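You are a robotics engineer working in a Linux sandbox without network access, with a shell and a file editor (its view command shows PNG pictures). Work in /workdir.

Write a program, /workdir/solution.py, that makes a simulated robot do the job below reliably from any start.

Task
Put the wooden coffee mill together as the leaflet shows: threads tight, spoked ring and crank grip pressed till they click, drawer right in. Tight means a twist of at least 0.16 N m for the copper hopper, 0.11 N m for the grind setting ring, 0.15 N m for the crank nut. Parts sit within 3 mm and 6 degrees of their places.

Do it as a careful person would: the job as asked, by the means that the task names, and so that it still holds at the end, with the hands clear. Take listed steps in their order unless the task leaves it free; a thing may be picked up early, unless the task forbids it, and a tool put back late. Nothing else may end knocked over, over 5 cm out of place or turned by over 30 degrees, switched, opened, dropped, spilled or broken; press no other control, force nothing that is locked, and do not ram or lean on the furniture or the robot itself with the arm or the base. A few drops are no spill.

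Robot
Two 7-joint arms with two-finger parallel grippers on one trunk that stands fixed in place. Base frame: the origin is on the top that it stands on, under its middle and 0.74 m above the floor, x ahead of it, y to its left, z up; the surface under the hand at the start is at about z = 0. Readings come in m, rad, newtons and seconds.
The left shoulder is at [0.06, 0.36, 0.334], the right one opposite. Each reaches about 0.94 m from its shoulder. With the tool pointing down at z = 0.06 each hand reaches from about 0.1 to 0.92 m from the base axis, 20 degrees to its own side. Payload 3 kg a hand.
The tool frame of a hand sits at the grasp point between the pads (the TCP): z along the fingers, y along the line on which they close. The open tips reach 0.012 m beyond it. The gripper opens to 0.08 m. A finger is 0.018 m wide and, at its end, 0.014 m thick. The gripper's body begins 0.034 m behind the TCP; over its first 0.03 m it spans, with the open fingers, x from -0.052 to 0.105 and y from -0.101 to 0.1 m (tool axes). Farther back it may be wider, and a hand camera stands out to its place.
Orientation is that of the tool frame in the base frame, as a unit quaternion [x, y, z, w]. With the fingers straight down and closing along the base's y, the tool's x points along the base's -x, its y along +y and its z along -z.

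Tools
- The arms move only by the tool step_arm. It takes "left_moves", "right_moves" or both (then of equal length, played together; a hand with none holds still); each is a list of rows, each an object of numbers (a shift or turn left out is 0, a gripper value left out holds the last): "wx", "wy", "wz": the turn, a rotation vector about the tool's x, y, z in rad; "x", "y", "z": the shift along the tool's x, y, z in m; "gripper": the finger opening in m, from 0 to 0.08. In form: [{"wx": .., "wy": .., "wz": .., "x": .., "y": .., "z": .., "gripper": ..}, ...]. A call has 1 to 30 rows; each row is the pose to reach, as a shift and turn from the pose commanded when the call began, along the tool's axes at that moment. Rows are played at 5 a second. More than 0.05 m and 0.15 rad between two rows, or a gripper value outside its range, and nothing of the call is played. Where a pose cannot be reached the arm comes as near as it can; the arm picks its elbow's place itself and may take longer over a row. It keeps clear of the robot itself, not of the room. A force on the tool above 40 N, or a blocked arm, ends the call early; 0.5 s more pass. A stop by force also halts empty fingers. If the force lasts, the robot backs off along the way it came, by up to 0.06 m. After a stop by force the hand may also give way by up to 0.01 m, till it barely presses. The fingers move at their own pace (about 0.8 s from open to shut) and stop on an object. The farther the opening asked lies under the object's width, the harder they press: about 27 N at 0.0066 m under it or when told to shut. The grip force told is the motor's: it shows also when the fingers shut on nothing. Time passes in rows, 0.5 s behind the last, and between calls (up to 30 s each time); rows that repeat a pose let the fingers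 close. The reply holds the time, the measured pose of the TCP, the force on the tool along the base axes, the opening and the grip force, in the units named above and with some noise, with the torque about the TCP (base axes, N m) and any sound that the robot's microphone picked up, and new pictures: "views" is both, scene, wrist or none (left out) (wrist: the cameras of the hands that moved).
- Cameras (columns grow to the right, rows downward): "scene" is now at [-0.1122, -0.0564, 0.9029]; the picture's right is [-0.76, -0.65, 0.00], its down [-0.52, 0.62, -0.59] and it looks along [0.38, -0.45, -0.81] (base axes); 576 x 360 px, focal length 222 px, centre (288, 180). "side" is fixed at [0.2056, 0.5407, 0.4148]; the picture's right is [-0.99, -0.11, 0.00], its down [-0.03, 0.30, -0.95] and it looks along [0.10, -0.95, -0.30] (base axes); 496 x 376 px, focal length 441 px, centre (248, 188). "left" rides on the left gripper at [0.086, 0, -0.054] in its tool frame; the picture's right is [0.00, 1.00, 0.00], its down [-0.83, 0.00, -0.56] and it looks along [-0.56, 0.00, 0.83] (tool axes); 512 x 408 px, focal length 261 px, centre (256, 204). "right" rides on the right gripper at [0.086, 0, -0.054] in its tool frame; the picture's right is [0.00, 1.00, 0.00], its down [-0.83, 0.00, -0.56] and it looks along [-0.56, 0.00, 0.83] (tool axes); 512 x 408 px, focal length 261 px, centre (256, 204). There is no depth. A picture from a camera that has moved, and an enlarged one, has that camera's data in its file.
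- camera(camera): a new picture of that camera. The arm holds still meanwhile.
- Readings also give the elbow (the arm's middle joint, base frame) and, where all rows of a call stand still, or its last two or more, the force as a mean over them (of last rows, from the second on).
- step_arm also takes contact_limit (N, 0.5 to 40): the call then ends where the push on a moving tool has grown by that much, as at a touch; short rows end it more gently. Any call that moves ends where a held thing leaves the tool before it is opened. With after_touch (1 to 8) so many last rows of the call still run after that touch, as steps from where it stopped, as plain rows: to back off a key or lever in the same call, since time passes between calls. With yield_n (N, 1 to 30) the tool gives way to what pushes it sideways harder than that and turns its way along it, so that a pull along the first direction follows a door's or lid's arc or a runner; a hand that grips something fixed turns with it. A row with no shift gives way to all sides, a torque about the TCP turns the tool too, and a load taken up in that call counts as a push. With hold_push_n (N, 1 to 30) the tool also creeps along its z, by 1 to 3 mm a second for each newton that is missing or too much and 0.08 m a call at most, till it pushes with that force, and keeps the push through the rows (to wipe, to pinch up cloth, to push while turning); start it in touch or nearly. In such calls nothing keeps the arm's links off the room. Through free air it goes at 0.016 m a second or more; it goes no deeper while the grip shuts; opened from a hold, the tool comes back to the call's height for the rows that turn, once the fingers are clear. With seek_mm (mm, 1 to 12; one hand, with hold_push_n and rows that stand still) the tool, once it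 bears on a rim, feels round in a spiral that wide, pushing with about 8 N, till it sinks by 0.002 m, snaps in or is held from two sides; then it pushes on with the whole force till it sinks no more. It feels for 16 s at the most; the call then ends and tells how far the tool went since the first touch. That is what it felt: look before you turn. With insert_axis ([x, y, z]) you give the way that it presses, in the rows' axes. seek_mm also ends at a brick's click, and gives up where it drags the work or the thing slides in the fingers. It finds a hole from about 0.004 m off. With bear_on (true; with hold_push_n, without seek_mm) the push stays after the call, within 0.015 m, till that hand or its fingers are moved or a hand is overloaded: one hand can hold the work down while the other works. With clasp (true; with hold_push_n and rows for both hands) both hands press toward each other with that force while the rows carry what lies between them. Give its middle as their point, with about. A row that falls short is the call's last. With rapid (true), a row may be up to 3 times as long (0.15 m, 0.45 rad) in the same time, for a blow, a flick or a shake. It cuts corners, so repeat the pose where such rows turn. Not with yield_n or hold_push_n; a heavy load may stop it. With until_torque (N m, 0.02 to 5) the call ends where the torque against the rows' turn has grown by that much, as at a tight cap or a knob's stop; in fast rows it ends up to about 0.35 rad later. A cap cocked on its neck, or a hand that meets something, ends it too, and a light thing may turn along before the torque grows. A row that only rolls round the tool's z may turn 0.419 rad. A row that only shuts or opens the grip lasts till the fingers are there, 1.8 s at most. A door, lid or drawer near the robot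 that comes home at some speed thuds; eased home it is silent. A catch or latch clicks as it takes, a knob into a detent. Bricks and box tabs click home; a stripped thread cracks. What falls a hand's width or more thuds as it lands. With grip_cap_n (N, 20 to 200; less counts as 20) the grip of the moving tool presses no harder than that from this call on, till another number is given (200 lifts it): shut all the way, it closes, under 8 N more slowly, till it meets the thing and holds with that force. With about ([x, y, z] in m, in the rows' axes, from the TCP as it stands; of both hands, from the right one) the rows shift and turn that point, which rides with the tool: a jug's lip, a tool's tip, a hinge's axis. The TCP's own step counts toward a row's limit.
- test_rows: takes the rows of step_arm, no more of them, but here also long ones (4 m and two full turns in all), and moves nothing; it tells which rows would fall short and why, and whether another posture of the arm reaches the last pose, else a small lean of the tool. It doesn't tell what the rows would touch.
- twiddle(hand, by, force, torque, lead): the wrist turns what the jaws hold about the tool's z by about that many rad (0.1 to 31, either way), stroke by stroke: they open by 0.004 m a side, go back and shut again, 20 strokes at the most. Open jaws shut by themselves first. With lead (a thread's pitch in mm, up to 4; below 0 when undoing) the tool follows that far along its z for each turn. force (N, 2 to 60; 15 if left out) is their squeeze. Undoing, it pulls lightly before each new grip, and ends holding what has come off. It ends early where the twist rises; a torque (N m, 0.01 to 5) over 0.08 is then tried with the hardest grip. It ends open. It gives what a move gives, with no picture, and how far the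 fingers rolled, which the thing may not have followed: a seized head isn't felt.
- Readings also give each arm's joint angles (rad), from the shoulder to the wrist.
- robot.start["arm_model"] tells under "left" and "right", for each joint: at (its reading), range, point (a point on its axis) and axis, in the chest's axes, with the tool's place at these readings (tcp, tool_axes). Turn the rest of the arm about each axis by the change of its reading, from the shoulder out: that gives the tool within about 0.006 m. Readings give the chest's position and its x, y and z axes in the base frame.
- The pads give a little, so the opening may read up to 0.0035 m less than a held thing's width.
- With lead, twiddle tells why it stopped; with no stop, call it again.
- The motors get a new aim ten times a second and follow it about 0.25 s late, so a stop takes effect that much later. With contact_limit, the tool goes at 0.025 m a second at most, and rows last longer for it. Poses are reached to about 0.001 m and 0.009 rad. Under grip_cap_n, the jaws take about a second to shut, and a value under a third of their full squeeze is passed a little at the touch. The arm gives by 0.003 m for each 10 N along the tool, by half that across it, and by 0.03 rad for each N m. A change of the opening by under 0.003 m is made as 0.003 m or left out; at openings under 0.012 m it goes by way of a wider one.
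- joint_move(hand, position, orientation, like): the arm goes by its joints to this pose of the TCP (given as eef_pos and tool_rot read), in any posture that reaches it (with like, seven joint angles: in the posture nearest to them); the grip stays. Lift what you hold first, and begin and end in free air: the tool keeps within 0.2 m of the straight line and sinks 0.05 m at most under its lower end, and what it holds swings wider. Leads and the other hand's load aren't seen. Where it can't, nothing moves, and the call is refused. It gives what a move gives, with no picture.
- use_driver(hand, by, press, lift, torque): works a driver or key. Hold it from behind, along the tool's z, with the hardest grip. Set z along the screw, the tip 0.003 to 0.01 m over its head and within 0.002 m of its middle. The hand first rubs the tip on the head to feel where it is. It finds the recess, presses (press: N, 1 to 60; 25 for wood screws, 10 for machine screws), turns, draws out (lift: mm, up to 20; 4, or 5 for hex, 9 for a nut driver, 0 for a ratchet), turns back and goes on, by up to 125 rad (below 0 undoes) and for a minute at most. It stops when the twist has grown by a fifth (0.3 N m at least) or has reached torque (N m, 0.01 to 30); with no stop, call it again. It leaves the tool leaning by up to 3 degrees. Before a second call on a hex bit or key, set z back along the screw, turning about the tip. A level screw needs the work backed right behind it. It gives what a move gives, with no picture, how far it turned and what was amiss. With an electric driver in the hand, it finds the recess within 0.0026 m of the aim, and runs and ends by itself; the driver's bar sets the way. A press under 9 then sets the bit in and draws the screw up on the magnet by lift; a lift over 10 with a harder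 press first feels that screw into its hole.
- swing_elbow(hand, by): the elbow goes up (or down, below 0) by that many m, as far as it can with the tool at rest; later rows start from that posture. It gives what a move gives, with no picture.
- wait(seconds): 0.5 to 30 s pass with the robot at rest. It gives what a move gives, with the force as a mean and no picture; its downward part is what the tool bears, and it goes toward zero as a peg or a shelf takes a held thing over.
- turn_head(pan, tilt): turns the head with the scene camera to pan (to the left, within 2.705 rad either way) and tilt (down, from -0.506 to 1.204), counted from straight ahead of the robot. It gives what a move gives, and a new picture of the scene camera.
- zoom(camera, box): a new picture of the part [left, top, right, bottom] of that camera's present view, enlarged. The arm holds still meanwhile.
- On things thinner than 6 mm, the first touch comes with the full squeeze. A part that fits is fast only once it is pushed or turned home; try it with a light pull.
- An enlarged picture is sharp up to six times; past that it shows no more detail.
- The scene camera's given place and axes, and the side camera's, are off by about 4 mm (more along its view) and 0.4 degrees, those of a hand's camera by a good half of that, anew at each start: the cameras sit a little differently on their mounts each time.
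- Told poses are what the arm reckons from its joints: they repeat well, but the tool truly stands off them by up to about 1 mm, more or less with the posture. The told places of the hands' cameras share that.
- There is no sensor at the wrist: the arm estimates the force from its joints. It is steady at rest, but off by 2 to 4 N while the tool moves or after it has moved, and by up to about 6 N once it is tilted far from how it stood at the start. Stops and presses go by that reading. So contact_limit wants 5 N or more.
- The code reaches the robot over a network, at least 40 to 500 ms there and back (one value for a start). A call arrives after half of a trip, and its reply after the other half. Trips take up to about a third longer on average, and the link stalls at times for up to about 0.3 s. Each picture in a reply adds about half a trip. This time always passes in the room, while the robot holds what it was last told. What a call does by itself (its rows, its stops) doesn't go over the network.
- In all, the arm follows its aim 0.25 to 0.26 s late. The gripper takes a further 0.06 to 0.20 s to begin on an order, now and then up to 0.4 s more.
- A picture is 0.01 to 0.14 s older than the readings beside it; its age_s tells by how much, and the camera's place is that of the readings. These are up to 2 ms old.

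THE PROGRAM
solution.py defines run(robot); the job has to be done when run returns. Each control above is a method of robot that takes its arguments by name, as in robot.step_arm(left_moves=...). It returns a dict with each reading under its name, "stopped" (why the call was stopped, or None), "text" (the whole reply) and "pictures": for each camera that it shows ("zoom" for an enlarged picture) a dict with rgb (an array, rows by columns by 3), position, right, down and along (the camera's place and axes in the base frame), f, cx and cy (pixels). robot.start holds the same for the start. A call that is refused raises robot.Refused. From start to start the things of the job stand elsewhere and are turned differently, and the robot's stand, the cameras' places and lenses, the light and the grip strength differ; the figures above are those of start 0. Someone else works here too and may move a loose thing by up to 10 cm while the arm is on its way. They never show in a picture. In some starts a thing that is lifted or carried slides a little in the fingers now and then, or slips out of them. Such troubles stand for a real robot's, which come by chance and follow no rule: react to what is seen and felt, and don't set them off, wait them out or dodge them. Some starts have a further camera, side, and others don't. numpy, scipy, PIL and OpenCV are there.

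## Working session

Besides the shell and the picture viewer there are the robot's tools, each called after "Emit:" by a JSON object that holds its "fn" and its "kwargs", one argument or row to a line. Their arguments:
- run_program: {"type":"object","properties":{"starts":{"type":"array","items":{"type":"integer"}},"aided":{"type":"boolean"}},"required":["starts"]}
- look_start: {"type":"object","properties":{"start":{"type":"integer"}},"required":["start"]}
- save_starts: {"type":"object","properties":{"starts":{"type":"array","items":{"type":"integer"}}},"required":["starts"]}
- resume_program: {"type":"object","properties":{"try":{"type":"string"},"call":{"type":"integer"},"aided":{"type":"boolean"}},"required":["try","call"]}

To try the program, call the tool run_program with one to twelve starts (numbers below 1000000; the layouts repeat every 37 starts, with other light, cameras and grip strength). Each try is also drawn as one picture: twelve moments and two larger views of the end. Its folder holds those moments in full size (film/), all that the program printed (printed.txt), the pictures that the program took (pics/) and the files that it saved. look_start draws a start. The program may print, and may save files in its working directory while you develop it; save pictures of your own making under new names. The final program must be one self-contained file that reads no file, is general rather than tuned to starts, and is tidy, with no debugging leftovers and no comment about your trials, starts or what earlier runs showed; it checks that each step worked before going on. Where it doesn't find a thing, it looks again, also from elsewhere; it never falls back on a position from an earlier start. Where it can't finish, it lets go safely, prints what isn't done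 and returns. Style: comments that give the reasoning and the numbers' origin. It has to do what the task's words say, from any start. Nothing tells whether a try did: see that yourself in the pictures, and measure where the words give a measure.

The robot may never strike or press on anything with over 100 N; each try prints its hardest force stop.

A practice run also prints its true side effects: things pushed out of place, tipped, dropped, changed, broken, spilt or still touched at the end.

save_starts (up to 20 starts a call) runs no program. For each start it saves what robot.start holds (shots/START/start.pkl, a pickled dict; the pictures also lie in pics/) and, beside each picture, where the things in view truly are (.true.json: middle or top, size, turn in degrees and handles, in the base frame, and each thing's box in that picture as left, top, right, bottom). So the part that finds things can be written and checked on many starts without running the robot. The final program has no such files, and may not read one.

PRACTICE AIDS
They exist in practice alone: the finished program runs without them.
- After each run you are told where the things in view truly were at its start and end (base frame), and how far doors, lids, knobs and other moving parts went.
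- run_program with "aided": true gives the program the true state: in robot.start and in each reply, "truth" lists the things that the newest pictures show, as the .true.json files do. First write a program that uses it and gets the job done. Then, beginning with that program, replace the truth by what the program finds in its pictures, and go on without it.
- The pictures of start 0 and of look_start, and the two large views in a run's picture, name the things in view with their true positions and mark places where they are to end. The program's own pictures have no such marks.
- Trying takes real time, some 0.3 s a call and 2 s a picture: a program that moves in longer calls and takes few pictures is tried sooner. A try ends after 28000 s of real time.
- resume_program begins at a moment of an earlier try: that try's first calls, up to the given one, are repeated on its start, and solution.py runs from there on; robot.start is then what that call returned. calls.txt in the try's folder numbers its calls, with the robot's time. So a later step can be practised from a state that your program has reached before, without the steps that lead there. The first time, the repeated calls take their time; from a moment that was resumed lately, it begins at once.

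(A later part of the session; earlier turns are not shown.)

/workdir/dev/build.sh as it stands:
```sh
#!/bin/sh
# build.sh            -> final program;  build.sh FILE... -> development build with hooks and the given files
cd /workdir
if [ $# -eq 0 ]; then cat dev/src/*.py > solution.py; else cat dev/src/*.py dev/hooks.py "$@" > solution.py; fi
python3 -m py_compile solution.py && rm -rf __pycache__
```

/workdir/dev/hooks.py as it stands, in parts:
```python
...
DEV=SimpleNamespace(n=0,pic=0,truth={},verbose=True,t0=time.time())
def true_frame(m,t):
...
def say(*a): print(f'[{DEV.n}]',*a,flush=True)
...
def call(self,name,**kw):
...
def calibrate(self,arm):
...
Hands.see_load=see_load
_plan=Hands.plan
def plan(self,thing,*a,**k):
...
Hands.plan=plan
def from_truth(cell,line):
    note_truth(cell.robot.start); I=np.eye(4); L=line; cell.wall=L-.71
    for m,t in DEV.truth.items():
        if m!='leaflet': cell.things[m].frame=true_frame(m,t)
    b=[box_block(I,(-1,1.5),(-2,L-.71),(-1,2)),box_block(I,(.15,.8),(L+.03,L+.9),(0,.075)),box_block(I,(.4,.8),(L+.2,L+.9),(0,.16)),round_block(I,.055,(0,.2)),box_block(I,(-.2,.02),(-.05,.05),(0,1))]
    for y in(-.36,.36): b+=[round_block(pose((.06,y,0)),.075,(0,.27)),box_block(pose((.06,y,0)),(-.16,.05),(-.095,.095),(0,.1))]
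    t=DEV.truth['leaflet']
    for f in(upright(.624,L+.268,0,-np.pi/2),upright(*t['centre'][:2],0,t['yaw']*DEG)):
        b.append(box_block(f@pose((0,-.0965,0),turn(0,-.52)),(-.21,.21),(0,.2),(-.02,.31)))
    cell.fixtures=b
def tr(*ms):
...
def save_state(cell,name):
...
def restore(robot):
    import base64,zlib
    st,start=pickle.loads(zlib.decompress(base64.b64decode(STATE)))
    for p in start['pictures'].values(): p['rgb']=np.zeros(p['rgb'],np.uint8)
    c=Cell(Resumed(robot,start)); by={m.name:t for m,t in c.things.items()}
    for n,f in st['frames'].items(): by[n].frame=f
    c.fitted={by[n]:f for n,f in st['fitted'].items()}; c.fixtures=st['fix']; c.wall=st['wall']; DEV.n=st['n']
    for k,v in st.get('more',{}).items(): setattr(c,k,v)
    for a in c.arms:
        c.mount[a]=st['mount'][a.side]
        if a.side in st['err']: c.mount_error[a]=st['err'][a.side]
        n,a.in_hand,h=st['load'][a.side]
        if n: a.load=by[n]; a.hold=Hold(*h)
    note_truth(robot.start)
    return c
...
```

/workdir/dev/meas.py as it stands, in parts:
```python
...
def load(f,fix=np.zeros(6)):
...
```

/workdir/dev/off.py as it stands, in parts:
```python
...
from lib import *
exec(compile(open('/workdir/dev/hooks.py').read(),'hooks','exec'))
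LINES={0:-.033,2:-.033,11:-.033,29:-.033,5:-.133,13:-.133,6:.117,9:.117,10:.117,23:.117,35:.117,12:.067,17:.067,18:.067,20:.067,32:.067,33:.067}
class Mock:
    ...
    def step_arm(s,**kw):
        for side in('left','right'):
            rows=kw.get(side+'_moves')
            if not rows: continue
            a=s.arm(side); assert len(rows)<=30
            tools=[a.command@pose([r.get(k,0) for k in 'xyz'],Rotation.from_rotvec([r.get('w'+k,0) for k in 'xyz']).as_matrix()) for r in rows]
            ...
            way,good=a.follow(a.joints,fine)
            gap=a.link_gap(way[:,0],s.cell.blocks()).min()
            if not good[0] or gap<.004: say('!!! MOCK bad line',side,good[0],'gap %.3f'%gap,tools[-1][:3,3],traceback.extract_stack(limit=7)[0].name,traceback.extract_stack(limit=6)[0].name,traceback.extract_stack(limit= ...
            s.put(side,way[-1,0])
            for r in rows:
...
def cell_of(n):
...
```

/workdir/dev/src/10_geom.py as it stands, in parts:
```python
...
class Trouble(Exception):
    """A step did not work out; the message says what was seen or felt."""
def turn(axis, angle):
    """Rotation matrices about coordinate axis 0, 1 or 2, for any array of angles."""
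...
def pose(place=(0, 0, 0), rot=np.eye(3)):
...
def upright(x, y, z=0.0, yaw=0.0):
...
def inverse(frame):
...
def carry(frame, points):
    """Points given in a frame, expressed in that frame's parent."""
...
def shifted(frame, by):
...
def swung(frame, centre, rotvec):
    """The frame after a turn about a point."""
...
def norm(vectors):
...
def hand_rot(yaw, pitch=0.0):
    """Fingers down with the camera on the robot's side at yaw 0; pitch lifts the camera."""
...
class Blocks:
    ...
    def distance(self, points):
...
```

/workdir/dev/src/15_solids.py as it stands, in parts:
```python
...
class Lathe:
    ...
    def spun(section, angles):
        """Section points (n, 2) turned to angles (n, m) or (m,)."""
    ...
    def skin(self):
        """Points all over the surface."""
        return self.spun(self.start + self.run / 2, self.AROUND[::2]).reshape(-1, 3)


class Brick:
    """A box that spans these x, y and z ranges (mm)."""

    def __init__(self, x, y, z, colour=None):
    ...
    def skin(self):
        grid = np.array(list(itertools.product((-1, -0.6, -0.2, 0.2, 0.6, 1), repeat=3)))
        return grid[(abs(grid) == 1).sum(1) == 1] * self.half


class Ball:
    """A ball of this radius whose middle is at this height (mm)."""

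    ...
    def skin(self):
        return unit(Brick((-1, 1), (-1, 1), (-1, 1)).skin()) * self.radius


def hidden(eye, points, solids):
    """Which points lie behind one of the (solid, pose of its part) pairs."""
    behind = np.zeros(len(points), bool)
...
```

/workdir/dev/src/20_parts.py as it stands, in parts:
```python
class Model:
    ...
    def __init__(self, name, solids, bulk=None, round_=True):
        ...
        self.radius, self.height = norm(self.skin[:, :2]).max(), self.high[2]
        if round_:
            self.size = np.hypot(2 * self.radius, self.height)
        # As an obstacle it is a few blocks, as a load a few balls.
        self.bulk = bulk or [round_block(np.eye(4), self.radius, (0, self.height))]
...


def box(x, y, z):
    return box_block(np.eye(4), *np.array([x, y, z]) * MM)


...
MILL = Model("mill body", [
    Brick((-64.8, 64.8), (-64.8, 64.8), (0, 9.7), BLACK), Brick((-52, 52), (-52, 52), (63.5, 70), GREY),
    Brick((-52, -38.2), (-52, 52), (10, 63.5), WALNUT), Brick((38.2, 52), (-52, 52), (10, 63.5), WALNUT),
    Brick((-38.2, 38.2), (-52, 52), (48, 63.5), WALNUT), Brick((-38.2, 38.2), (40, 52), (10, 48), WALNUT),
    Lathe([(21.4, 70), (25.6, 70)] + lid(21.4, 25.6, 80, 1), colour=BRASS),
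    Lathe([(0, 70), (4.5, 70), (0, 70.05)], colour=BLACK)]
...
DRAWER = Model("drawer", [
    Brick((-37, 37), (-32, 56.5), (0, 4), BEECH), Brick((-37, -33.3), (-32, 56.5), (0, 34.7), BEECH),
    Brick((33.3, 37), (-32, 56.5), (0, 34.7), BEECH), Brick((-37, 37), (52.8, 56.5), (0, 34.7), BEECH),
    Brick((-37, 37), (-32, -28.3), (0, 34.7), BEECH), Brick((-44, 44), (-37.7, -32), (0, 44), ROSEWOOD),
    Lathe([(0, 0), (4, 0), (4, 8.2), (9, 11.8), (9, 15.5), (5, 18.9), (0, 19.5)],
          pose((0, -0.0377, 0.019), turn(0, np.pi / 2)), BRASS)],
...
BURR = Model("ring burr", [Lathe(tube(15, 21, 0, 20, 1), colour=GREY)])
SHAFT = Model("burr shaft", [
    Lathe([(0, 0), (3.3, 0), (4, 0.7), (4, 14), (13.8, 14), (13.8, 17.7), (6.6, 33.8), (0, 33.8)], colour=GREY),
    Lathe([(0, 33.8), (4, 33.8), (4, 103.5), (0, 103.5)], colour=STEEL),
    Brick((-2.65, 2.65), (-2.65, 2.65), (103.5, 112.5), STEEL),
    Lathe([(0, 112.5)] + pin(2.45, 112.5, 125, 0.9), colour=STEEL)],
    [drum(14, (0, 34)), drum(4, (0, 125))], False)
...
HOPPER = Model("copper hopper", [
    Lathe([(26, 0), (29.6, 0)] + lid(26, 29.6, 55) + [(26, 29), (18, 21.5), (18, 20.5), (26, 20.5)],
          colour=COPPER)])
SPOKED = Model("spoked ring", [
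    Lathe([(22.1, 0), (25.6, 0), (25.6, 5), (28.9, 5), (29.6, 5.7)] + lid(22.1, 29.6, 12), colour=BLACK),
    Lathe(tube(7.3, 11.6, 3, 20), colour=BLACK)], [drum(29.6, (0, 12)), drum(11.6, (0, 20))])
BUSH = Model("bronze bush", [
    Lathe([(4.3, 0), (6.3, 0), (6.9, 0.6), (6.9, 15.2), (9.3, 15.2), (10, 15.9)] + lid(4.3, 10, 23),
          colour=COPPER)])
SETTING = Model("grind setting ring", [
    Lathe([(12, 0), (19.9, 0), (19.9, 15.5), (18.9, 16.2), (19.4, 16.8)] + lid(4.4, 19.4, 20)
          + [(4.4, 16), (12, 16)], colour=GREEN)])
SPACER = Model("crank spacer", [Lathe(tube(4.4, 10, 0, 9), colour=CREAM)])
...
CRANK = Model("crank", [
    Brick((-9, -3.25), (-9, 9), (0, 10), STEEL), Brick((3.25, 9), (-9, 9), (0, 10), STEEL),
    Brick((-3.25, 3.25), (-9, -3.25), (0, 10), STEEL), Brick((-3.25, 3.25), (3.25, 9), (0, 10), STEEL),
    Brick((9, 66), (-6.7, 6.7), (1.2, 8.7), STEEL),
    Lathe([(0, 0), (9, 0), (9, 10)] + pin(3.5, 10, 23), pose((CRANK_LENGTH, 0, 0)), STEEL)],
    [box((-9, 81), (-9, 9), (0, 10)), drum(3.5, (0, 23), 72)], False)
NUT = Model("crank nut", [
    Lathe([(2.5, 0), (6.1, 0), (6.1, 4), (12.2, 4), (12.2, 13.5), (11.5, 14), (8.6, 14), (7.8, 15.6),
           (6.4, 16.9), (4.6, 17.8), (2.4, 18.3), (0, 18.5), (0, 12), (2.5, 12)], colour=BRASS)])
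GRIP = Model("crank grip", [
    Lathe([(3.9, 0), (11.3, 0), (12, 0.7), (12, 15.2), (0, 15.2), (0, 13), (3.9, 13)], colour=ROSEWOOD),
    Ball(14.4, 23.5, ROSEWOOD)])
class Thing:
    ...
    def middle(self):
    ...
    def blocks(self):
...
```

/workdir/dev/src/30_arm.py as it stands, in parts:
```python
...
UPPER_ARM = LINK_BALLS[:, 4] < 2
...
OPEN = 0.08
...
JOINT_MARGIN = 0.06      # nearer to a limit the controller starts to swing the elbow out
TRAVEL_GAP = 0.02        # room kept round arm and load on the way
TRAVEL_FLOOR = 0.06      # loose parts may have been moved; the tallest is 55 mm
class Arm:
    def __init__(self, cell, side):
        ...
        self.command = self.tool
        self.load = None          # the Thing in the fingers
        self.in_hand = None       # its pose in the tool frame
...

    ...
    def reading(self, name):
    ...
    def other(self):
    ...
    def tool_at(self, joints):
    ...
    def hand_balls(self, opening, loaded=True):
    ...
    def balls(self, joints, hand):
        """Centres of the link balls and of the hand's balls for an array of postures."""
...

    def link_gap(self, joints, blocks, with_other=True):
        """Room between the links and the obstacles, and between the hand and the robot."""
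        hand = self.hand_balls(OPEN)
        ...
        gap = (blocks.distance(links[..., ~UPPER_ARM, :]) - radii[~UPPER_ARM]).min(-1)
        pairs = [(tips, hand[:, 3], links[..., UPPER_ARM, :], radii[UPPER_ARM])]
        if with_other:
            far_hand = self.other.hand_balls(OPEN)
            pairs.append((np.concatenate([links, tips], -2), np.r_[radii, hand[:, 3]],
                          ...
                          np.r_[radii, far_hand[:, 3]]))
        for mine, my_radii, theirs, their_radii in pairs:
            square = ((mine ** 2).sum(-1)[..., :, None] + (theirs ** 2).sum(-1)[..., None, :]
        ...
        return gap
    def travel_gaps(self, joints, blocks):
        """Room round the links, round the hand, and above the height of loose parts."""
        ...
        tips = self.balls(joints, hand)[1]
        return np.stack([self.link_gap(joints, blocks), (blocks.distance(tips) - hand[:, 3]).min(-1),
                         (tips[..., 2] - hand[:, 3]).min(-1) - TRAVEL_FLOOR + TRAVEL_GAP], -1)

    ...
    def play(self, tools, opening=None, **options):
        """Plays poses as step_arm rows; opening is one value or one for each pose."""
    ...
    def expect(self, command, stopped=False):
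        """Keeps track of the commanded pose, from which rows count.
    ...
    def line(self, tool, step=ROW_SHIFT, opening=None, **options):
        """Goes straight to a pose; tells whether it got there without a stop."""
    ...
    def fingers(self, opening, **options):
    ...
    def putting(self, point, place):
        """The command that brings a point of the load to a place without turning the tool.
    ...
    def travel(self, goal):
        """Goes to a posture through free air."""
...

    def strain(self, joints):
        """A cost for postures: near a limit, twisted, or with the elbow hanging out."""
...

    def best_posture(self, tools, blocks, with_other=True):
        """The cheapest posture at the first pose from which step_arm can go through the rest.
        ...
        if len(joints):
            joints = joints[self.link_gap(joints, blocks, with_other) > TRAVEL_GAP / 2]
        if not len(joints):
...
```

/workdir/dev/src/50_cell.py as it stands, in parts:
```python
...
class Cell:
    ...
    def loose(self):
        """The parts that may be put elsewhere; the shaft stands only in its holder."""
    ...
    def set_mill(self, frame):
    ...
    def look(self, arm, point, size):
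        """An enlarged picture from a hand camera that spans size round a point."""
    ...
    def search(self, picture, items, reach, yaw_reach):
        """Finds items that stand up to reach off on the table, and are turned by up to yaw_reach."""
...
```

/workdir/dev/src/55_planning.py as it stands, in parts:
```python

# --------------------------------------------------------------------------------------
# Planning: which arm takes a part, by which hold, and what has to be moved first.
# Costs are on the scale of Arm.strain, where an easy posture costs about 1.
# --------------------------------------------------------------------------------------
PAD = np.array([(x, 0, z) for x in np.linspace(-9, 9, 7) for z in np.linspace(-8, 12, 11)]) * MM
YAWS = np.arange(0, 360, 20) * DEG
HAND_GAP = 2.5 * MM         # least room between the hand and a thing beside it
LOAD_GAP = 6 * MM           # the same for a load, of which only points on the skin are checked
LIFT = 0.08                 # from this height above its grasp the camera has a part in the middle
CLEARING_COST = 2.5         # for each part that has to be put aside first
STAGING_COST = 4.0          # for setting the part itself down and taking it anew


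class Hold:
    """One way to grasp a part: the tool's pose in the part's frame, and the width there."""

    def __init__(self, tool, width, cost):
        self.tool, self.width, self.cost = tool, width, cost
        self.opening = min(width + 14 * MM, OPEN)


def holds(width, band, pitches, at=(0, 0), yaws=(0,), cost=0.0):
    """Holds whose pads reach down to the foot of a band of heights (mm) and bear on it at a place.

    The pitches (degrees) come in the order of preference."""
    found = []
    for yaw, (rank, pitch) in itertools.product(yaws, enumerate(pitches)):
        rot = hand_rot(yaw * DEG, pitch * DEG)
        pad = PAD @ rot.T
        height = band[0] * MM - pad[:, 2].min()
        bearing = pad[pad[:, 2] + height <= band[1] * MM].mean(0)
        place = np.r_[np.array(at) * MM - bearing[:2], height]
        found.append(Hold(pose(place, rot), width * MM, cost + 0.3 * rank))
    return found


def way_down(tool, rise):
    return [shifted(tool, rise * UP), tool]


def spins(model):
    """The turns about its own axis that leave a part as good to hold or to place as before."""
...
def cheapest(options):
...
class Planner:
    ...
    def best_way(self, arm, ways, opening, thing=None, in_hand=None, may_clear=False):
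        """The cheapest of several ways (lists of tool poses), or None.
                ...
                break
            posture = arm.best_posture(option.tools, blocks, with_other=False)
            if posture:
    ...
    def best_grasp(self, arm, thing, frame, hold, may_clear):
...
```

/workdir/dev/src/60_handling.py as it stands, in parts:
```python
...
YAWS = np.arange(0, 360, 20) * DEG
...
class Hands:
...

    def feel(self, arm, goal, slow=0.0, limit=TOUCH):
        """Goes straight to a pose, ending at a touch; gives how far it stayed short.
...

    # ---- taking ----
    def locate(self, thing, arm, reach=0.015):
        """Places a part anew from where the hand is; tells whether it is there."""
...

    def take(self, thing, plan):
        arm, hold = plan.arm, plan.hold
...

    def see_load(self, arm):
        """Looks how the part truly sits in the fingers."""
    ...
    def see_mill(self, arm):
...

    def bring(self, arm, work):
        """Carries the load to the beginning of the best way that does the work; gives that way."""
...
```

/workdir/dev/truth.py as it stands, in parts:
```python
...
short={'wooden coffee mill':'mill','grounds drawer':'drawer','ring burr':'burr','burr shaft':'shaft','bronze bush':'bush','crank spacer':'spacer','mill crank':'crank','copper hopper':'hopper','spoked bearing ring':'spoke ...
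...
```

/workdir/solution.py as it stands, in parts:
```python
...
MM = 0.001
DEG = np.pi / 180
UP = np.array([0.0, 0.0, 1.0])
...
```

```bash
cd /workdir && python3 - <<'E'
p='/workdir/dev/src/60_handling.py'
s=open(p).read()
feel=s[s.index("    def feel(self"):s.index("    # ---- taking ----")]
locate=s[s.index("    def locate(self"):s.index("    def take(self")]
see=s[s.index("    def see_load(self"):s.index("    def bring(self")]
new='''

# --------------------------------------------------------------------------------------
# Taking parts and setting them down.
# --------------------------------------------------------------------------------------
TOUCH = 7.0                 # N; the force reading is off by up to 4 N on the move
LEANS = (0, 20, -20, 35, -35, 45, -45)      # at 45 degrees a lying part can be stood up

# The band of each hold is what stays free once the part is on the mill. Over the shaft,
# whose tip would meet the palm, the planner finds that only the leaning holds will do.
HOLDS = {
    MILL: holds(51.2, (71.5, 80), (0,), yaws=range(0, 360, 30)),
    DRAWER: [hold for side in (1, -1) for hold in
             holds(74, (12, 34), side * np.array([15, 30, 0]), (0, -20), (-90 * side,))
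             + holds(3.7, (17, 34), side * np.array([15, 30, 0]), (35.15, -18), (-90 * side,), 1.5)
             + holds(3.7, (17, 34), side * np.array([15, 30, 0]), (-35.15, -18), (-90 * side,), 1.5)
             + holds(74, (12, 34), side * np.array([-15, -30]), (0, 10), (-90 * side,), 2.0)
             + holds(3.7, (17, 34), (0, 20, -20), (0, 54.65), (90 + 90 * side,), 2.0)],
    BURR: holds(42, (11, 19), LEANS),
    SHAFT: holds(8, (84, 103), LEANS),
    HOPPER: holds(59.2, (32, 54), (40, 35, 45, 0, 20, -20, -45)),
    SPOKED: holds(23.2, (12.5, 20), (35, 45, 0, 20, -20, -45)),
    BUSH: holds(20, (17, 23), LEANS),
    SETTING: holds(39.8, (9, 20), LEANS),
    SPACER: holds(20, (1.5, 9), LEANS),
    CRANK: holds(18, (1.5, 10), (0, 20, -20), yaws=(0, 180)),
    NUT: holds(24.4, (4.5, 14), LEANS),
    GRIP: [Hold(pose((0, 0, 0.0235), hand_rot(0, pitch * DEG)) @ pose((0, 0, -0.002)), 0.0288, 0.3 * rank)
           for rank, pitch in enumerate((0, 45, -45, 20, -20))],
}


class Hands(Planner):
    # ---- moving ----
    def park(self, arm):
        """Puts a hand high up and to its own side, where it is out of the other's way."""
        side = 0.40 if arm is self.cell.left else max(-0.55, self.cell.wall + 0.17)
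        tools = [pose((x, side, z), hand_rot(0)) for x, z in ((0.36, 0.45), (0.42, 0.40))]
        if norm(arm.tool[:3, 3] - [tool[:3, 3] for tool in tools]).min() > 0.02:
            arm.travel(self.best_way(arm, [[tool] for tool in tools], OPEN).posture)

    def go(self, way):
        """Brings an arm to the beginning of a way, with the other arm parked."""
        self.park(way.arm.other)
        way.arm.travel(way.posture)

'''+feel+'''    # ---- looking ----
'''+locate+see+'''    # ---- taking and leaving ----
    def take(self, thing, grasp):
        arm, hold = grasp.arm, grasp.hold
        self.go(grasp)
        arm.fingers(hold.opening)
        if not self.locate(thing, arm):
            raise Trouble(f"the {thing} is not where it was")
        tool = thing.frame @ inverse(grasp.in_hand)
        arm.line(shifted(tool, 0.045 * UP))
        if self.feel(arm, tool) > 2 * MM:
            raise Trouble(f"the hand met something on its way to the {thing}")
        arm.fingers(0)
        if not -4 * MM < arm.width - hold.width < 2 * MM:
            raise Trouble(f"the fingers did not close on the {thing}")
        arm.load, arm.in_hand, arm.hold = thing, inverse(arm.tool) @ thing.frame, hold
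        # The fingers push the part to their middle.
        arm.in_hand[1, 3] = grasp.in_hand[1, 3]

    def bring(self, arm, work):
        """Lifts the load and carries it to the beginning of the best way that does the work."""
        arm.rise(LIFT, 0.015)
        way = self.best_way(arm, work(inverse(arm.in_hand)), arm.hold.opening, arm.load, arm.in_hand)
        if way is None:
            raise Trouble(f"no way to bring the {arm.load}")
        self.go(way)
        return way

    def let_go(self, arm):
        arm.load.frame = arm.tool @ arm.in_hand
        arm.fingers(arm.hold.opening)
        arm.load = None

    def set_down(self, way):
        """Lowers the load along a way till it stands on the table, and leaves it there."""
        arm, thing = way.arm, way.arm.load
        spot = way.tools[-1] @ arm.in_hand
        arm.line(shifted(way.tools[-1], 0.025 * UP))
        self.feel(arm, shifted(way.tools[-1], -1 * MM * UP), 0.008)
        self.let_go(arm)
        thing.frame = spot
        arm.rise(LIFT)
        if not self.locate(thing, arm):
            raise Trouble(f"the {thing} does not stand where it was put")

    def move(self, thing, keep_clear, suits=lambda frame: True, depth=2):
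        """Puts a part elsewhere on the table; tells whether there was a way."""
        grasp = self.plan_move(thing, HOLDS[thing.model], keep_clear, suits, depth > 0)
        if grasp and grasp.in_way:
            return (self.move(grasp.in_way[0], keep_clear + [grasp.room, grasp.use.room], depth=depth - 1)
                    and self.move(thing, keep_clear, suits, depth))
        if grasp:
            self.take(thing, grasp)
            self.set_down(self.bring(grasp.arm, grasp.work))
        return grasp is not None

    def fetch(self, thing, options, work):
        """Takes a part and brings it to the beginning of its work; gives the way that follows."""
        for _ in range(10):
            grasp, uses = self.plan(thing, options, work)
            if not uses:
                break
            # Where no good hold for the work is to be had as the part stands, it is set down anew.
            if grasp is None or grasp.use.cost > uses[0].cost + STAGING_COST:
                def suits(frame):
                    trials = (self.best_grasp(use.arm, thing, frame, use.hold, False) for use in uses[:2])
                    return any(trial and trial.cost - trial.hold.cost < 3.5 for trial in trials)

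                if thing in self.cell.loose() and self.move(thing, [uses[0].room], suits):
                    continue
            if grasp is None:
                break
            in_way = grasp.in_way + grasp.use.in_way
            if not in_way:
                self.take(thing, grasp)
                return self.bring(grasp.arm, work)
            if not self.move(in_way[0], [grasp.room, grasp.use.room]):
                break
        raise Trouble(f"no hand can take the {thing} to its place")
'''
open(p,'w').write(new)
E
sed -i 's/^STAGING_COST = 4.0 .*/STAGING_COST = 2.5          # for setting the part itself down and taking it anew/' dev/src/55_planning.py
cat > dev/src/70_job.py <<'E'


# --------------------------------------------------------------------------------------
# The job, in the leaflet's order. Places are given on the mill.
# --------------------------------------------------------------------------------------
SEATS = {model: pose(np.array(place) * MM) for model, place in {
    DRAWER: (0, -20, 10), BURR: (0, 0, 70), SHAFT: (0, 0, 58), HOPPER: (0, 0, 70), SPOKED: (0, 0, 120),
    BUSH: (0, 0, 124.8), SETTING: (0, 0, 132), SPACER: (0, 0, 152), CRANK: (0, 0, 161),
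    NUT: (0, 0, 171), GRIP: (72, 0, 171)}.items()}
STROKE = 2.0        # rad


class Job(Hands):
    def on_mill(self, x, y, z):
        return carry(self.cell.mill.frame, np.array([x, y, z]) * MM)

    def foot(self, arm):
        """Where the load's origin is on the mill."""
        return (inverse(self.cell.mill.frame) @ arm.tool @ arm.in_hand)[:3, 3]

    # ---- drawer ----
    def drawer_ways(self, grasp, mill=None):
        """Down in front of the opening, and in till the fingers are near the mill."""
        mill = self.cell.mill.frame if mill is None else mill
        return [[mill @ pose(np.array(place) * MM) @ grasp
                 for place in ((0, -116, 90), (0, -116, 11.5), (0, -59, 11.5))]]

    def turn_mill(self):
        """Slides the mill round by its collar where it opens towards something that stays."""
        cell, mill, drawer = self.cell, self.cell.mill, self.cell.things[DRAWER]
        for _ in range(10):
            start, options = mill.frame, []

            def lane(frame):
                mill.frame = frame
                found = cheapest(self.best_way(arm, self.drawer_ways(hold.tool), hold.opening, drawer,
                                               inverse(hold.tool), True)
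                                 for arm in cell.arms for hold in HOLDS[DRAWER] if hold.cost < 0.5)
                mill.frame = start
                return found

            if lane(start):
                return
            for yaw in np.array([25, -25, 45, -45, 65, -65, 90, -90]) * DEG:
                for shift in np.array([(0, 0, 0), (-20, 0, 0), (0, 20, 0), (0, -20, 0)]) * MM:
                    end = shifted(start @ upright(0, 0, 0, yaw), shift)
                    use = lane(end)
                    for arm, hold in itertools.product(cell.arms, HOLDS[MILL]) if use else []:
                        ways = [way_down(start @ hold.tool, LIFT) + way_down(end @ hold.tool, LIFT)[::-1]]
                        way = self.best_way(arm, ways, hold.opening, mill, inverse(hold.tool), True)
                        if way:
                            way.cost += use.cost + 2 * abs(yaw)
                            way.hold, way.in_hand, way.end, way.use = hold, inverse(hold.tool), end, use
                            options.append(way)
                    if options:
                        break
                if options:
                    break
            way = cheapest(options)
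            if way is None:
                break
            if way.in_way:
                self.move(way.in_way[0], [way.room, way.use.room])
                continue
            self.take(mill, way)
            way.arm.line(way.end @ way.hold.tool, 0.005)
            self.let_go(way.arm)
            way.arm.rise(LIFT)
            self.see_mill(way.arm)
        raise Trouble("there is no room in front of the mill for the drawer")

    def fit_drawer(self, drawer):
        self.turn_mill()
        way = self.fetch(drawer, HOLDS[DRAWER], self.drawer_ways)
        arm, back = way.arm, (0, DRAWER.high[1], 0)
        arm.line(shifted(way.tools[1], 0.02 * UP))
        self.see_load(arm)
        self.see_mill(arm)
        arm.line(self.drawer_ways(inverse(arm.in_hand))[0][1], 0.01)
        arm.line(arm.putting(back, self.on_mill(0, -57, 11.5)))
        if self.feel(arm, arm.putting(back, self.on_mill(0, -2.5, 11.5))) > 5 * MM:
            raise Trouble("the drawer caught on its way in")
        self.let_go(arm)
        arm.rise(LIFT)
        self.push_drawer(drawer)

    def push_drawer(self, drawer):
        """Pushes the knob with shut fingers. The mill slides at 7 N, so this cannot force anything."""
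        cell = self.cell
        # The pads' side is 9 mm from the TCP. At 38 mm the tips are level with the knob's middle.
        out = (inverse(cell.mill.frame) @ drawer.frame)[1, 3] + DRAWER.low[1] - 0.02
        home = SEATS[DRAWER][1, 3] + DRAWER.low[1] - 0.009
        ways = [[cell.mill.frame @ pose(place, hand_rot(side * np.pi / 2, -side * pitch * DEG))
                 for place in ((0, out, 0.11), (0, out, 0.038), (0, home + 2 * MM, 0.038))]
                for side in (1, -1) for pitch in (0, 10, 20)]
        way = cheapest(self.best_way(arm, ways, 0, drawer) for arm in cell.arms)
        if way is None:
            raise Trouble("no hand reaches the drawer's knob")
        arm = way.arm
        self.go(way)
        arm.fingers(0)
        self.feel(arm, way.tools[1])
        self.feel(arm, way.tools[2], 0.012)
        arm.line(way.tools[1], 0.02)
        arm.rise(LIFT, 0.02)
        self.note_fitted(drawer, arm)

    # ---- parts that go on from above ----
    def note_fitted(self, thing, arm):
        self.cell.fitted[thing] = SEATS[thing.model]
        self.cell.set_mill(self.cell.mill.frame)
        self.see_mill(arm)

    def lower_on(self, thing, entry, rest, twist=0.0, level=False):
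        """Fetches a part and lowers it till it rests.

        entry: the height at which it first nears something that guides it. rest: how far over
        its seat it comes to rest. twist: how far the hand must be able to turn it there."""
        cell, model, seat = self.cell, thing.model, SEATS[thing.model]
        top = max(other.frame[2, 3] + other.model.height for other in cell.fitted)
        rise = top + 0.012 - seat[2, 3]

        def work(grasp):
            places = [cell.mill.frame @ seat @ upright(0, 0, 0, spin) for spin in spins(model)]
            return [way_down(place @ grasp, rise) + [place @ upright(0, 0, 0, -twist) @ grasp] for place in places]

        options = [hold for hold in HOLDS[model] if not level or hold.tool[2, 2] < -0.99]
        way = self.fetch(thing, options, work)
        arm = way.arm
        on_mill = inverse(cell.mill.frame) @ way.tools[1] @ arm.in_hand
        self.see_load(arm)
        self.see_mill(arm)
        arm.line(shifted(cell.mill.frame @ on_mill @ inverse(arm.in_hand), (rise - 0.005) * UP))
        goal = carry(cell.mill.frame, seat[:3, 3] + (rest - 2.5 * MM) * UP)
        self.feel(arm, arm.putting((0, 0, 0), goal), entry - goal[2] + 0.004)
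        for _ in range(2):
            if self.foot(arm)[2] > seat[2, 3] + rest + 1.5 * MM:
                self.seek(arm)
                self.feel(arm, shifted(arm.command, (goal[2] - self.foot(arm)[2]) * UP), 0.03)
        return arm

    def seek(self, arm):
        down = arm.command[:3, :3].T @ -UP
        arm.play([arm.command] * 2, hold_push_n=8, seek_mm=3, insert_axis=down.round(4).tolist())
        arm.expect(arm.tool, True)

    def leave(self, arm):
        thing = arm.load
        self.let_go(arm)
        arm.rise(0.07, 0.02)
        self.note_fitted(thing, arm)

    def screw_by_strokes(self, arm):
        """Screws the hopper down with the leaning hand, which twiddle cannot do."""
        axis, first, angle, sunk = self.on_mill(0, 0, 100), arm.command, 0.0, 0.0

        def at(angle):
            return shifted(swung(first, axis, angle * UP), -sunk * UP)

        for _ in range(int(5 * 2 * np.pi / STROKE)):
            for angles in np.linspace(0, -STROKE, 26)[1:].reshape(5, 5):
                stopped = arm.play([at(angle) for angle in angles], until_torque=0.3)["stopped"]
                sunk += 1.5 * MM * STROKE / 5 / (2 * np.pi)
                if stopped:
                    break
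            twist = arm.reading("wrist_torque")[2]
            arm.fingers(arm.hold.opening)
            if twist - arm.reading("wrist_torque")[2] > 0.3:
                return
            arm.line(at(0))
            arm.fingers(0)
        raise Trouble("the hopper does not get tight")

    def press(self, arm):
        for _ in range(6):
            reply = arm.play([shifted(arm.command, -0.5 * MM * k * UP) for k in range(1, 5)], contact_limit=30)
            if "click" in reply["text"] or arm.reading("wrist_force")[2] > 30:
                break

    def twiddle(self, arm, torque, lead):
        self.cell.call("twiddle", hand=arm.side, by=31, force=15, torque=torque, lead=lead)
        arm.expect(arm.tool, True)

    def fit(self, thing):
        model = thing.model
        if model is DRAWER:
            self.fit_drawer(thing)
            return
        if model is BURR:
            arm = self.lower_on(thing, 0.080, 0)
        elif model is SHAFT:
            arm = self.lower_on(thing, 0.070, 0)
        elif model is HOPPER:
            arm = self.lower_on(thing, 0.080, 4.5 * MM, STROKE)
            self.screw_by_strokes(arm)
        elif model is SPOKED:
            arm = self.lower_on(thing, 0.125, 1.5 * MM)
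            self.press(arm)
        elif model is BUSH:
            arm = self.lower_on(thing, 0.140, 0)
        elif model is SETTING:
            arm = self.lower_on(thing, 0.140, 4.5 * MM, level=True)
            self.twiddle(arm, 0.2, 1.5)
        elif model is SPACER:
            arm = self.lower_on(thing, 0.162, 0)
        elif model is CRANK:
            arm = self.lower_on(thing, 0.183, 0)
        elif model is NUT:
            arm = self.lower_on(thing, 0.183, 4.5 * MM, level=True)
            self.twiddle(arm, 0.25, 1.0)
        else:
            arm = self.lower_on(thing, 0.184, 1.5 * MM)
            self.press(arm)
        self.leave(arm)
E
python3 - <<'E'
p='/workdir/dev/hooks.py'
s=open(p).read()
old=s[s.index("_plan=Hands.plan"):s.index("def from_truth")]
new='''_plan=Planner.plan
def describe(g): return g and '%s cost %.1f+%.1f w%.0f pitch %.0f in way %s'%(g.arm.side,g.cost,g.use.cost,g.hold.width*1e3,np.arcsin(g.hold.tool[2,0])/DEG,[str(t) for t in g.in_way+g.use.in_way])
def plan(self,thing,*a,**k):
    t=time.time();p=_plan(self,thing,*a,**k)
    say('plan',thing,describe(p[0]),'uses',[(u.arm.side[0],round(float(u.cost),1)) for u in p[1][:3]],'%.1fs'%(time.time()-t)); return p
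Planner.plan=plan
_pm=Planner.plan_move
def plan_move(self,thing,*a,**k):
    t=time.time();p=_pm(self,thing,*a,**k)
    say('  move',thing,describe(p),thing.frame[:2,3],'->',p and p.use.tools[-1][:2,3],'%.1fs'%(time.time()-t)); return p
Planner.plan_move=plan_move
'''
s=s.replace(old,new).replace("cell.wall=L-.71","cell.wall=L-.71; cell.tape=L")
s=s.replace("""        if m!='leaflet': cell.things[m].frame=true_frame(m,t)
""","""        if m!='leaflet':
            cell.things[m].frame=true_frame(m,t)
            if t['tilt']>30 and m.round: cell.things[m].frame=upright(*t['centre'],(t['yaw']+33)*DEG)@pose(rot=turn(1,t['tilt']*DEG))@pose((0,0,-m.height/2))
""")
s=s.replace("c.wall=st['wall'];","c.wall=st['wall']; c.tape=c.wall+.71;")
open(p,'w').write(s)
E
cat > dev/feas.py <<'E'
from off import *
Hands.locate=lambda s,t,a,*k,**kw: True
Hands.see_load=lambda s,a: None
Hands.see_mill=lambda s,a: None
_take=Hands.take
def take(s,t,g): g.arm.mock_width=g.hold.width; _take(s,t,g)
Hands.take=take
Job.press=lambda s,a:None; Job.twiddle=lambda s,*a:None
_st=Job.screw_by_strokes
def st(s,a):
    try:_st(s,a)
    except Trouble: pass
Job.screw_by_strokes=st
DEV.verbose=False
for n in map(int,sys.argv[1:]):
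    print('=== start',n); t0=time.time(); c=cell_of(n); j=Job(c)
    try:
        miss=[m.name for m,t in c.things.items() if t.frame is None]
        if miss: print('unknown',miss)
        for m in SEATS:
            if c.things[m].frame is not None: j.fit(c.things[m])
        for a in c.arms: j.park(a)
        print('RESULT',n,'ok %.0fs'%(time.time()-t0),DEV.n,'calls')
    except Exception as e:
        print('RESULT',n,'FAIL',repr(e),'%.0fs'%(time.time()-t0))
        if not isinstance(e,Trouble): traceback.print_exc(file=sys.stdout)
    DEV.n=0
E
cd dev && timeout 550 python3 feas.py 24 2 | cut -c1-200
```

```text
=== start 24
[0] plan drawer right cost 5.6+2.5 w4 pitch 15 in way [] uses [('l', 0.9), ('l', 1.1), ('l', 1.5)] 2.9s
[27] plan ring burr left cost 2.2+1.1 w42 pitch 0 in way [] uses [('l', 1.1), ('r', 1.2)] 0.4s
[39] plan burr shaft right cost 1.8+1.4 w8 pitch 0 in way [] uses [('r', 1.4)] 0.1s
[53] plan copper hopper right cost 1.6+0.8 w59 pitch 40 in way [] uses [('r', 0.8)] 0.3s
[186] plan spoked ring right cost 2.1+0.7 w23 pitch 35 in way [] uses [('r', 0.7)] 0.2s
[199] plan bronze bush right cost 2.9+1.5 w20 pitch 20 in way [] uses [('l', 1.5), ('r', 1.5), ('r', 2.0)] 1.0s
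[213] plan grind setting ring left cost 2.9+1.6 w40 pitch 0 in way [] uses [('l', 1.6), ('r', 2.1)] 0.3s
[226] plan crank spacer right cost 2.8+1.4 w20 pitch 20 in way [] uses [('r', 1.4)] 0.6s
[240] plan crank left cost 2.2+1.0 w18 pitch 20 in way [] uses [('r', 0.7), ('l', 1.0), ('r', 1.2)] 0.3s
[254] plan crank nut right cost 2.0+1.1 w24 pitch 0 in way [] uses [('r', 1.1)] 0.2s
[268] plan crank grip right cost 3.1+1.2 w29 pitch -45 in way [] uses [('r', 0.4), ('l', 0.7), ('r', 0.8)] 0.6s
RESULT 24 ok 28s 281 calls
=== start 2
[0] plan drawer right cost 5.6+2.8 w74 pitch 15 in way [] uses [('l', 1.3), ('l', 1.7), ('l', 0.9)] 2.1s
[18] !!! MOCK bad line right False gap 0.006 [ 0.35 -0.32  0.12] rise line <genexpr>
[28] plan ring burr left cost 3.7+1.6 w42 pitch -20 in way [] uses [('r', 1.1), ('r', 1.5), ('l', 1.4)] 2.1s
[30] !!! MOCK bad line left True gap -0.004 [ 0.21 -0.37  0.11] take take fingers
[31] !!! MOCK bad line left True gap -0.001 [ 0.21 -0.37  0.07] take line <genexpr>
[34] !!! MOCK bad line left True gap -0.004 [ 0.21 -0.37  0.11] rise line <genexpr>
[41] plan burr shaft right cost 2.0+0.9 w8 pitch 0 in way [] uses [('r', 0.9)] 0.1s
[55] plan copper hopper right cost 1.6+0.9 w59 pitch 40 in way [] uses [('r', 0.9)] 0.5s
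[188] plan spoked ring left cost 2.6+1.7 w23 pitch 35 in way [] uses [('r', 1.6), ('l', 1.7)] 0.4s
[203] plan bronze bush right cost 2.6+1.6 w20 pitch 20 in way [] uses [('r', 1.7), ('l', 1.9), ('r', 1.6)] 0.8s
[217] plan grind setting ring left cost 3.1+2.2 w40 pitch 0 in way [] uses [('r', 1.3), ('l', 2.2)] 1.0s
[231] plan crank spacer right cost 2.8+1.6 w20 pitch 20 in way [] uses [('r', 1.6)] 0.4s
[246] plan crank left cost 2.9+1.6 w18 pitch 0 in way [] uses [('r', 0.7), ('r', 0.6), ('r', 1.2)] 0.4s
[260] plan crank nut right cost 2.0+0.7 w24 pitch 0 in way [] uses [('r', 0.7)] 0.2s
[275] plan crank grip None uses [('r', 0.3), ('r', 0.6), ('r', 0.4)] 1.6s
[275]   move crank grip None [ 0.23 -0.12] -> None 0.0s
RESULT 2 FAIL Trouble('no hand can take the crank grip to its place') 36s
```

```bash
cd /workdir && python3 - <<'E'
import sys; sys.path.insert(0,'dev')
from truth import *
for s in range(37):
    D=load(s); print(s,[(n,t['tilt'],t['foot_top_z'],t['centre'][2]) for n,t in D.items() if t['tilt']>5 and n in short.values()],[n for n in short.values() if n not in D])
E
python3 - <<'E'
p='/workdir/dev/src/30_arm.py'
s=open(p).read()
s=s.replace('''    def link_gap(self, joints, blocks, with_other=True):
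        """Room between the links and the obstacles, and between the hand and the robot."""''','''    def link_gap(self, joints, blocks, other_joints):
        """Room between the links and the obstacles, and between the hand and the robot."""''')
old=s[s.index("        if with_other:\n"):s.index("        for mine, my_radii")]
new='''        if other_joints is not None:
            far_hand = self.other.hand_balls(OPEN)
            pairs.append((np.concatenate([links, tips], -2), np.r_[radii, hand[:, 3]],
                          np.vstack(self.other.balls(other_joints, far_hand)), np.r_[radii, far_hand[:, 3]]))
'''
s=s.replace(old,new)
s=s.replace("np.stack([self.link_gap(joints, blocks), (blocks.distance(tips) - hand[:, 3]).min(-1),\n","np.stack([self.link_gap(joints, blocks, self.other.joints),\n                         (blocks.distance(tips) - hand[:, 3]).min(-1),\n")
s=s.replace("def best_posture(self, tools, blocks, with_other=True):","def best_posture(self, tools, blocks):").replace("blocks, with_other)","blocks, self.other.rest)")
s=s.replace("        self.load = None          # the Thing","        self.rest = None          # the posture in which it waits while the other works\n        self.load = None          # the Thing")
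open(p,'w').write(s)
p='/workdir/dev/src/55_planning.py'
s=open(p).read()
s=s.replace(", with_other=False)",")")
open(p,'w').write(s)
p='/workdir/dev/off.py'
s=open(p).read()
s=s.replace("s.cell.blocks()).min()","s.cell.blocks(),a.other.joints).min()")
open(p,'w').write(s)
E
cat > dev/t.py <<'E'
from off import *
for n in (24,2,5):
    c=cell_of(n); a=c.right; B=c.blocks()
    for t in [pose((x,max(-.55,c.wall+.17),z),hand_rot(0)) for x,z in((.36,.45),(.42,.40))]:
        print(n,a.best_posture([t],B))
    for q in ([0,-.6,0,2.2,0,1.6,0],[0,-1.0,0,2.2,0,1.3,0],[0,-1.0,0,1.6,0,1.0,0],[0,-.5,0,1.2,0,1.0,0],[.3,-.5,0,1.2,0,1.0,0],[-.3,-.5,0,1.2,0,1.0,0]):
        q=np.array(q,float); print(q,a.tool_at(q)[:3,3],a.travel_gaps(q,B))
print(a.low,a.high,c.left.low,c.left.high,a.sign,c.left.sign)
E
cd dev; python3 t.py
```

```text
0 [('bush', 80, [-0.003, 0.02], 0.009), ('grip', 84, [-0.008, 0.036], 0.014)] []
1 [('grip', 84, [-0.008, 0.036], 0.014)] []
2 [('grip', 84, [-0.008, 0.036], 0.014)] []
3 [('grip', 84, [-0.008, 0.036], 0.014)] []
4 [('grip', 84, [-0.008, 0.036], 0.014)] []
5 [('grip', 84, [-0.008, 0.036], 0.014)] []
6 [('grip', 84, [-0.008, 0.036], 0.014)] []
7 [('grip', 84, [-0.008, 0.036], 0.014)] []
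8 [('grip', 84, [-0.008, 0.036], 0.014)] ['bush']
9 [('grip', 84, [-0.008, 0.036], 0.014)] []
10 [('grip', 84, [-0.008, 0.036], 0.014)] []
11 [('bush', 79, [-0.003, 0.02], 0.009), ('grip', 84, [-0.008, 0.036], 0.014)] []
12 [('grip', 83, [-0.005, 0.033], 0.014)] []
13 [('grip', 84, [-0.008, 0.036], 0.014)] ['holder', 'leaflet']
14 [('grip', 84, [-0.008, 0.036], 0.014)] []
15 [('grip', 83, [-0.005, 0.033], 0.014)] []
16 [('bush', 79, [-0.003, 0.02], 0.009), ('grip', 84, [-0.008, 0.036], 0.014)] []
17 [('grip', 84, [-0.008, 0.036], 0.014)] []
18 [('grip', 84, [-0.008, 0.036], 0.014)] []
19 [('grip', 84, [-0.008, 0.036], 0.014)] []
20 [('grip', 84, [-0.008, 0.036], 0.014)] []
21 [('grip', 84, [-0.008, 0.036], 0.014)] []
22 [('grip', 83, [-0.007, 0.035], 0.014)] []
23 [('grip', 83, [-0.005, 0.033], 0.014)] []
24 [('grip', 84, [-0.008, 0.036], 0.014)] []
25 [('grip', 84, [-0.008, 0.036], 0.014)] []
26 [('grip', 83, [-0.005, 0.033], 0.014)] []
27 [('grip', 83, [-0.005, 0.033], 0.014)] []
28 [('grip', 84, [-0.008, 0.036], 0.014)] []
29 [('grip', 84, [-0.008, 0.036], 0.014)] []
30 [('grip', 84, [-0.008, 0.036], 0.014)] ['nut']
31 [('grip', 84, [-0.008, 0.036], 0.014)] []
32 [('grip', 84, [-0.008, 0.036], 0.014)] []
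33 [('grip', 84, [-0.008, 0.036], 0.014)] []
34 [('grip', 84, [-0.008, 0.036], 0.014)] []
35 [('grip', 84, [-0.008, 0.036], 0.014)] []
36 [('grip', 84, [-0.008, 0.036], 0.014)] []
24 (np.float64(0.21435010024361506), array([-0.04, -0.83, -0.01,  2.49, -0.  ,  1.48, -0.04]))
24 (np.float64(0.15161576406381405), array([-0.04, -0.63,  0.01,  2.49,  0.  ,  1.28, -0.04]))
[ 0.  -0.6  0.   2.2  0.   1.6  0. ] [ 0.41 -0.36  0.5 ] [0.05 0.08 0.45]
[ 0.  -1.   0.   2.2  0.   1.3  0. ] [ 0.36 -0.36  0.68] [0.05 0.08 0.61]
[ 0.  -1.   0.   1.6  0.   1.   0. ] [ 0.2  -0.36  1.02] [0.05 0.08 0.87]
[ 0.  -0.5  0.   1.2  0.   1.   0. ] [ 0.38 -0.36  1.06] [0.05 0.08 0.91]
[ 0.3 -0.5  0.   1.2  0.   1.   0. ] [ 0.37 -0.26  1.06] [0.05 0.15 0.91]
[-0.3 -0.5  0.   1.2  0.   1.   0. ] [ 0.37 -0.45  1.06] [0.03 0.   0.91]
2 (np.float64(0.30007569597777917), array([-0.57, -0.65,  0.01,  2.38,  0.  ,  1.41, -0.57]))
2 (np.float64(0.21081074382008136), array([-0.45, -0.47, -0.03,  2.37, -0.01,  1.24, -0.47]))
[ 0.  -0.6  0.   2.2  0.   1.6  0. ] [ 0.41 -0.36  0.5 ] [0.12 0.28 0.45]
[ 0.  -1.   0.   2.2  0.   1.3  0. ] [ 0.36 -0.36  0.68] [0.16 0.28 0.61]
[ 0.  -1.   0.   1.6  0.   1.   0. ] [ 0.2  -0.36  1.02] [0.16 0.22 0.87]
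[ 0.  -0.5  0.   1.2  0.   1.   0. ] [ 0.38 -0.36  1.06] [0.2  0.28 0.91]
[ 0.3 -0.5  0.   1.2  0.   1.   0. ] [ 0.37 -0.26  1.06] [0.18 0.26 0.91]
[-0.3 -0.5  0.   1.2  0.   1.   0. ] [ 0.37 -0.45  1.06] [0.17 0.2  0.91]
5 (np.float64(0.3136325400735568), array([-0.47, -0.65, -0.07,  2.38, -0.04,  1.41, -0.52]))
5 (np.float64(0.24321637226247111), array([-0.45, -0.48, -0.03,  2.37, -0.01,  1.24, -0.47]))
[ 0.  -0.6  0.   2.2  0.   1.6  0. ] [ 0.41 -0.36  0.5 ] [0.17 0.34 0.45]
[ 0.  -1.   0.   2.2  0.   1.3  0. ] [ 0.36 -0.36  0.68] [0.16 0.33 0.61]
[ 0.  -1.   0.   1.6  0.   1.   0. ] [ 0.2  -0.36  1.02] [0.16 0.22 0.87]
[ 0.  -0.5  0.   1.2  0.   1.   0. ] [ 0.38 -0.36  1.06] [0.2  0.32 0.91]
[ 0.3 -0.5  0.   1.2  0.   1.   0. ] [ 0.37 -0.27  1.06] [0.18 0.26 0.91]
[-0.3 -0.5  0.   1.2  0.   1.   0. ] [ 0.37 -0.46  1.06] [0.18 0.3  0.91]
[-2.86 -1.73 -2.86  0.1  -2.86 -0.58 -3.65] [2.86 1.73 2.86 3.04 2.86 3.12 2.08] [-2.86 -1.73 -2.86  0.1  -2.86 -0.58 -3.65] [2.86 1.73 2.86 3.04 2.86 3.12 2.08] [1. 1. 1. 1. 1. 1. 1.] [-1.  1. -1.  1. -1.  1. -1.]
```

```bash
cd /workdir && python3 - <<'E'
p='/workdir/dev/src/30_arm.py'
s=open(p).read()
s=s.replace("        self.rest = None          # the posture in which it waits while the other works\n","").replace("self.other.rest","REST")
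s=s.replace("TRAVEL_GAP = 0.02 ","""# One arm waits with its hand high in front of its shoulder while the other works.
REST = np.array([0, -0.9, 0, 2.2, 0, 1.3, 0])
TRAVEL_GAP = 0.02 """)
old=s[s.index("        pairs = [(tips, hand"):s.index("        for mine, my_radii")]
new='''        far_hand = self.other.hand_balls(OPEN)
        pairs = [(tips, hand[:, 3], links[..., UPPER_ARM, :], radii[UPPER_ARM]),
                 (np.concatenate([links, tips], -2), np.r_[radii, hand[:, 3]],
                  np.vstack(self.other.balls(other_joints, far_hand)), np.r_[radii, far_hand[:, 3]])]
'''
s=s.replace(old,new)
s=s.replace('''    def strain(self''','''    def park(self):
        if abs(self.joints - REST).max() > 0.1:
            self.travel(REST)

    def strain(self''')
open(p,'w').write(s)
p='/workdir/dev/src/60_handling.py'
s=open(p).read()
old=s[s.index("    def park(self"):s.index("    def go(self")]
s=s.replace(old,'').replace("self.park(way.arm.other)","way.arm.other.park()").replace("pose((0, 0, -0.002)), 0.0288","pose((0, 0, -0.003)), 0.0288")
open(p,'w').write(s)
p='/workdir/dev/src/20_parts.py'
s=open(p).read()
s=s.replace('''

def box(x, y, z):''','''
    def resting(self, rot):
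        """The pose in which the part, turned like this, has its middle over the origin and touches the table."""
        depth = max(solid.reach(solid.frame[:3, :3].T @ -rot[2]) - rot[2] @ solid.frame[:3, 3]
                    for solid in self.solids)
        return pose(np.r_[-(rot @ self.middle)[:2], depth], rot)


def box(x, y, z):''')
s=s.replace("""        if round_:
            self.size""","""        if round_:
            self.middle[:2] = 0
            self.size""")
open(p,'w').write(s)
p='/workdir/dev/src/15_solids.py'
s=open(p).read()
s=s.replace('''        return self.spun(self.start + self.run / 2, self.AROUND[::2]).reshape(-1, 3)
''','''        return self.spun(self.start + self.run / 2, self.AROUND[::2]).reshape(-1, 3)

    def reach(self, direction):
        """How far the solid extends in a direction."""
        return (self.start @ (norm(direction[:2]), direction[2])).max()
''')
s=s.replace('''        return grid[(abs(grid) == 1).sum(1) == 1] * self.half
''','''        return grid[(abs(grid) == 1).sum(1) == 1] * self.half

    def reach(self, direction):
        return self.half @ abs(direction)
''')
s=s.replace('''(-1, 1)).skin()) * self.radius
''','''(-1, 1)).skin()) * self.radius

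    def reach(self, direction):
        return self.radius
''')
open(p,'w').write(s)
p='/workdir/dev/hooks.py'
s=open(p).read()
s=s.replace("upright(*t['centre'],(t['yaw']+33)*DEG)@pose(rot=turn(1,t['tilt']*DEG))@pose((0,0,-m.height/2))","upright(*t['centre'][:2],0,(t['yaw']+33)*DEG)@m.resting(turn(1,t['tilt']*DEG))")
open(p,'w').write(s)
E
sed -i 's/j.park(a)/a.park()/' dev/feas.py
cat > dev/x7.py <<'E'
LINES={0:-.033,2:-.033,11:-.033,29:-.033,5:-.133,13:-.133,6:.117,9:.117,10:.117,23:.117,35:.117,12:.067,17:.067,18:.067,20:.067,32:.067,33:.067}
_lo=Job.lower_on
def lower_on(s,th,*a,**k):
    arm=_lo(s,th,*a,**k); say('rests',th,'foot',s.foot(arm)*1e3); return arm
Job.lower_on=lower_on
_play=Arm.play
def play(s,tools,opening=None,**o):
    r=_play(s,tools,opening,**o)
    if s.load and (r['stopped'] or o.get('contact_limit',0)>10 or 'seek_mm' in o): say('     foot',(inverse(s.cell.mill.frame)@s.tool@s.in_hand)[:3,3]*1e3,'F',s.reading('wrist_force'))
    return r
Arm.play=play
def run(robot):
    DEV.verbose=False
    try:
        c=Cell(robot); j=Job(c); from_truth(c,LINES.get(START%37,.167))
        for a in c.arms: a.other.park(); c.calibrate(a)
        for m in SEATS:
            say('=====',m.name)
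            if m is GRIP:
                th=c.things[GRIP]; a=c.left; j.go(j.best_way(a,[[pose(th.middle+UP*.1,hand_rot(y))] for y in YAWS],OPEN))
                P=c.look(a,th.middle,.07); ch,sh=c.search(P,[(m,th.frame)],.008,np.pi); th.frame=ch@th.frame
            j.fit(c.things[m]); tr(m,MILL); save_state(c,m.name.replace(' ','_'))
        for a in c.arms: a.park()
    except Exception: traceback.print_exc(file=__import__('sys').stdout)
    print('.'*700)
E
echo "START=24" > dev/st.py; dev/build.sh dev/st.py dev/x7.py; cd dev; (python3 feas.py $(seq 0 18) > f0.txt 2>&1 &) ; (python3 feas.py $(seq 19 36) > f1.txt 2>&1 &)
```

```text
(no output)
```

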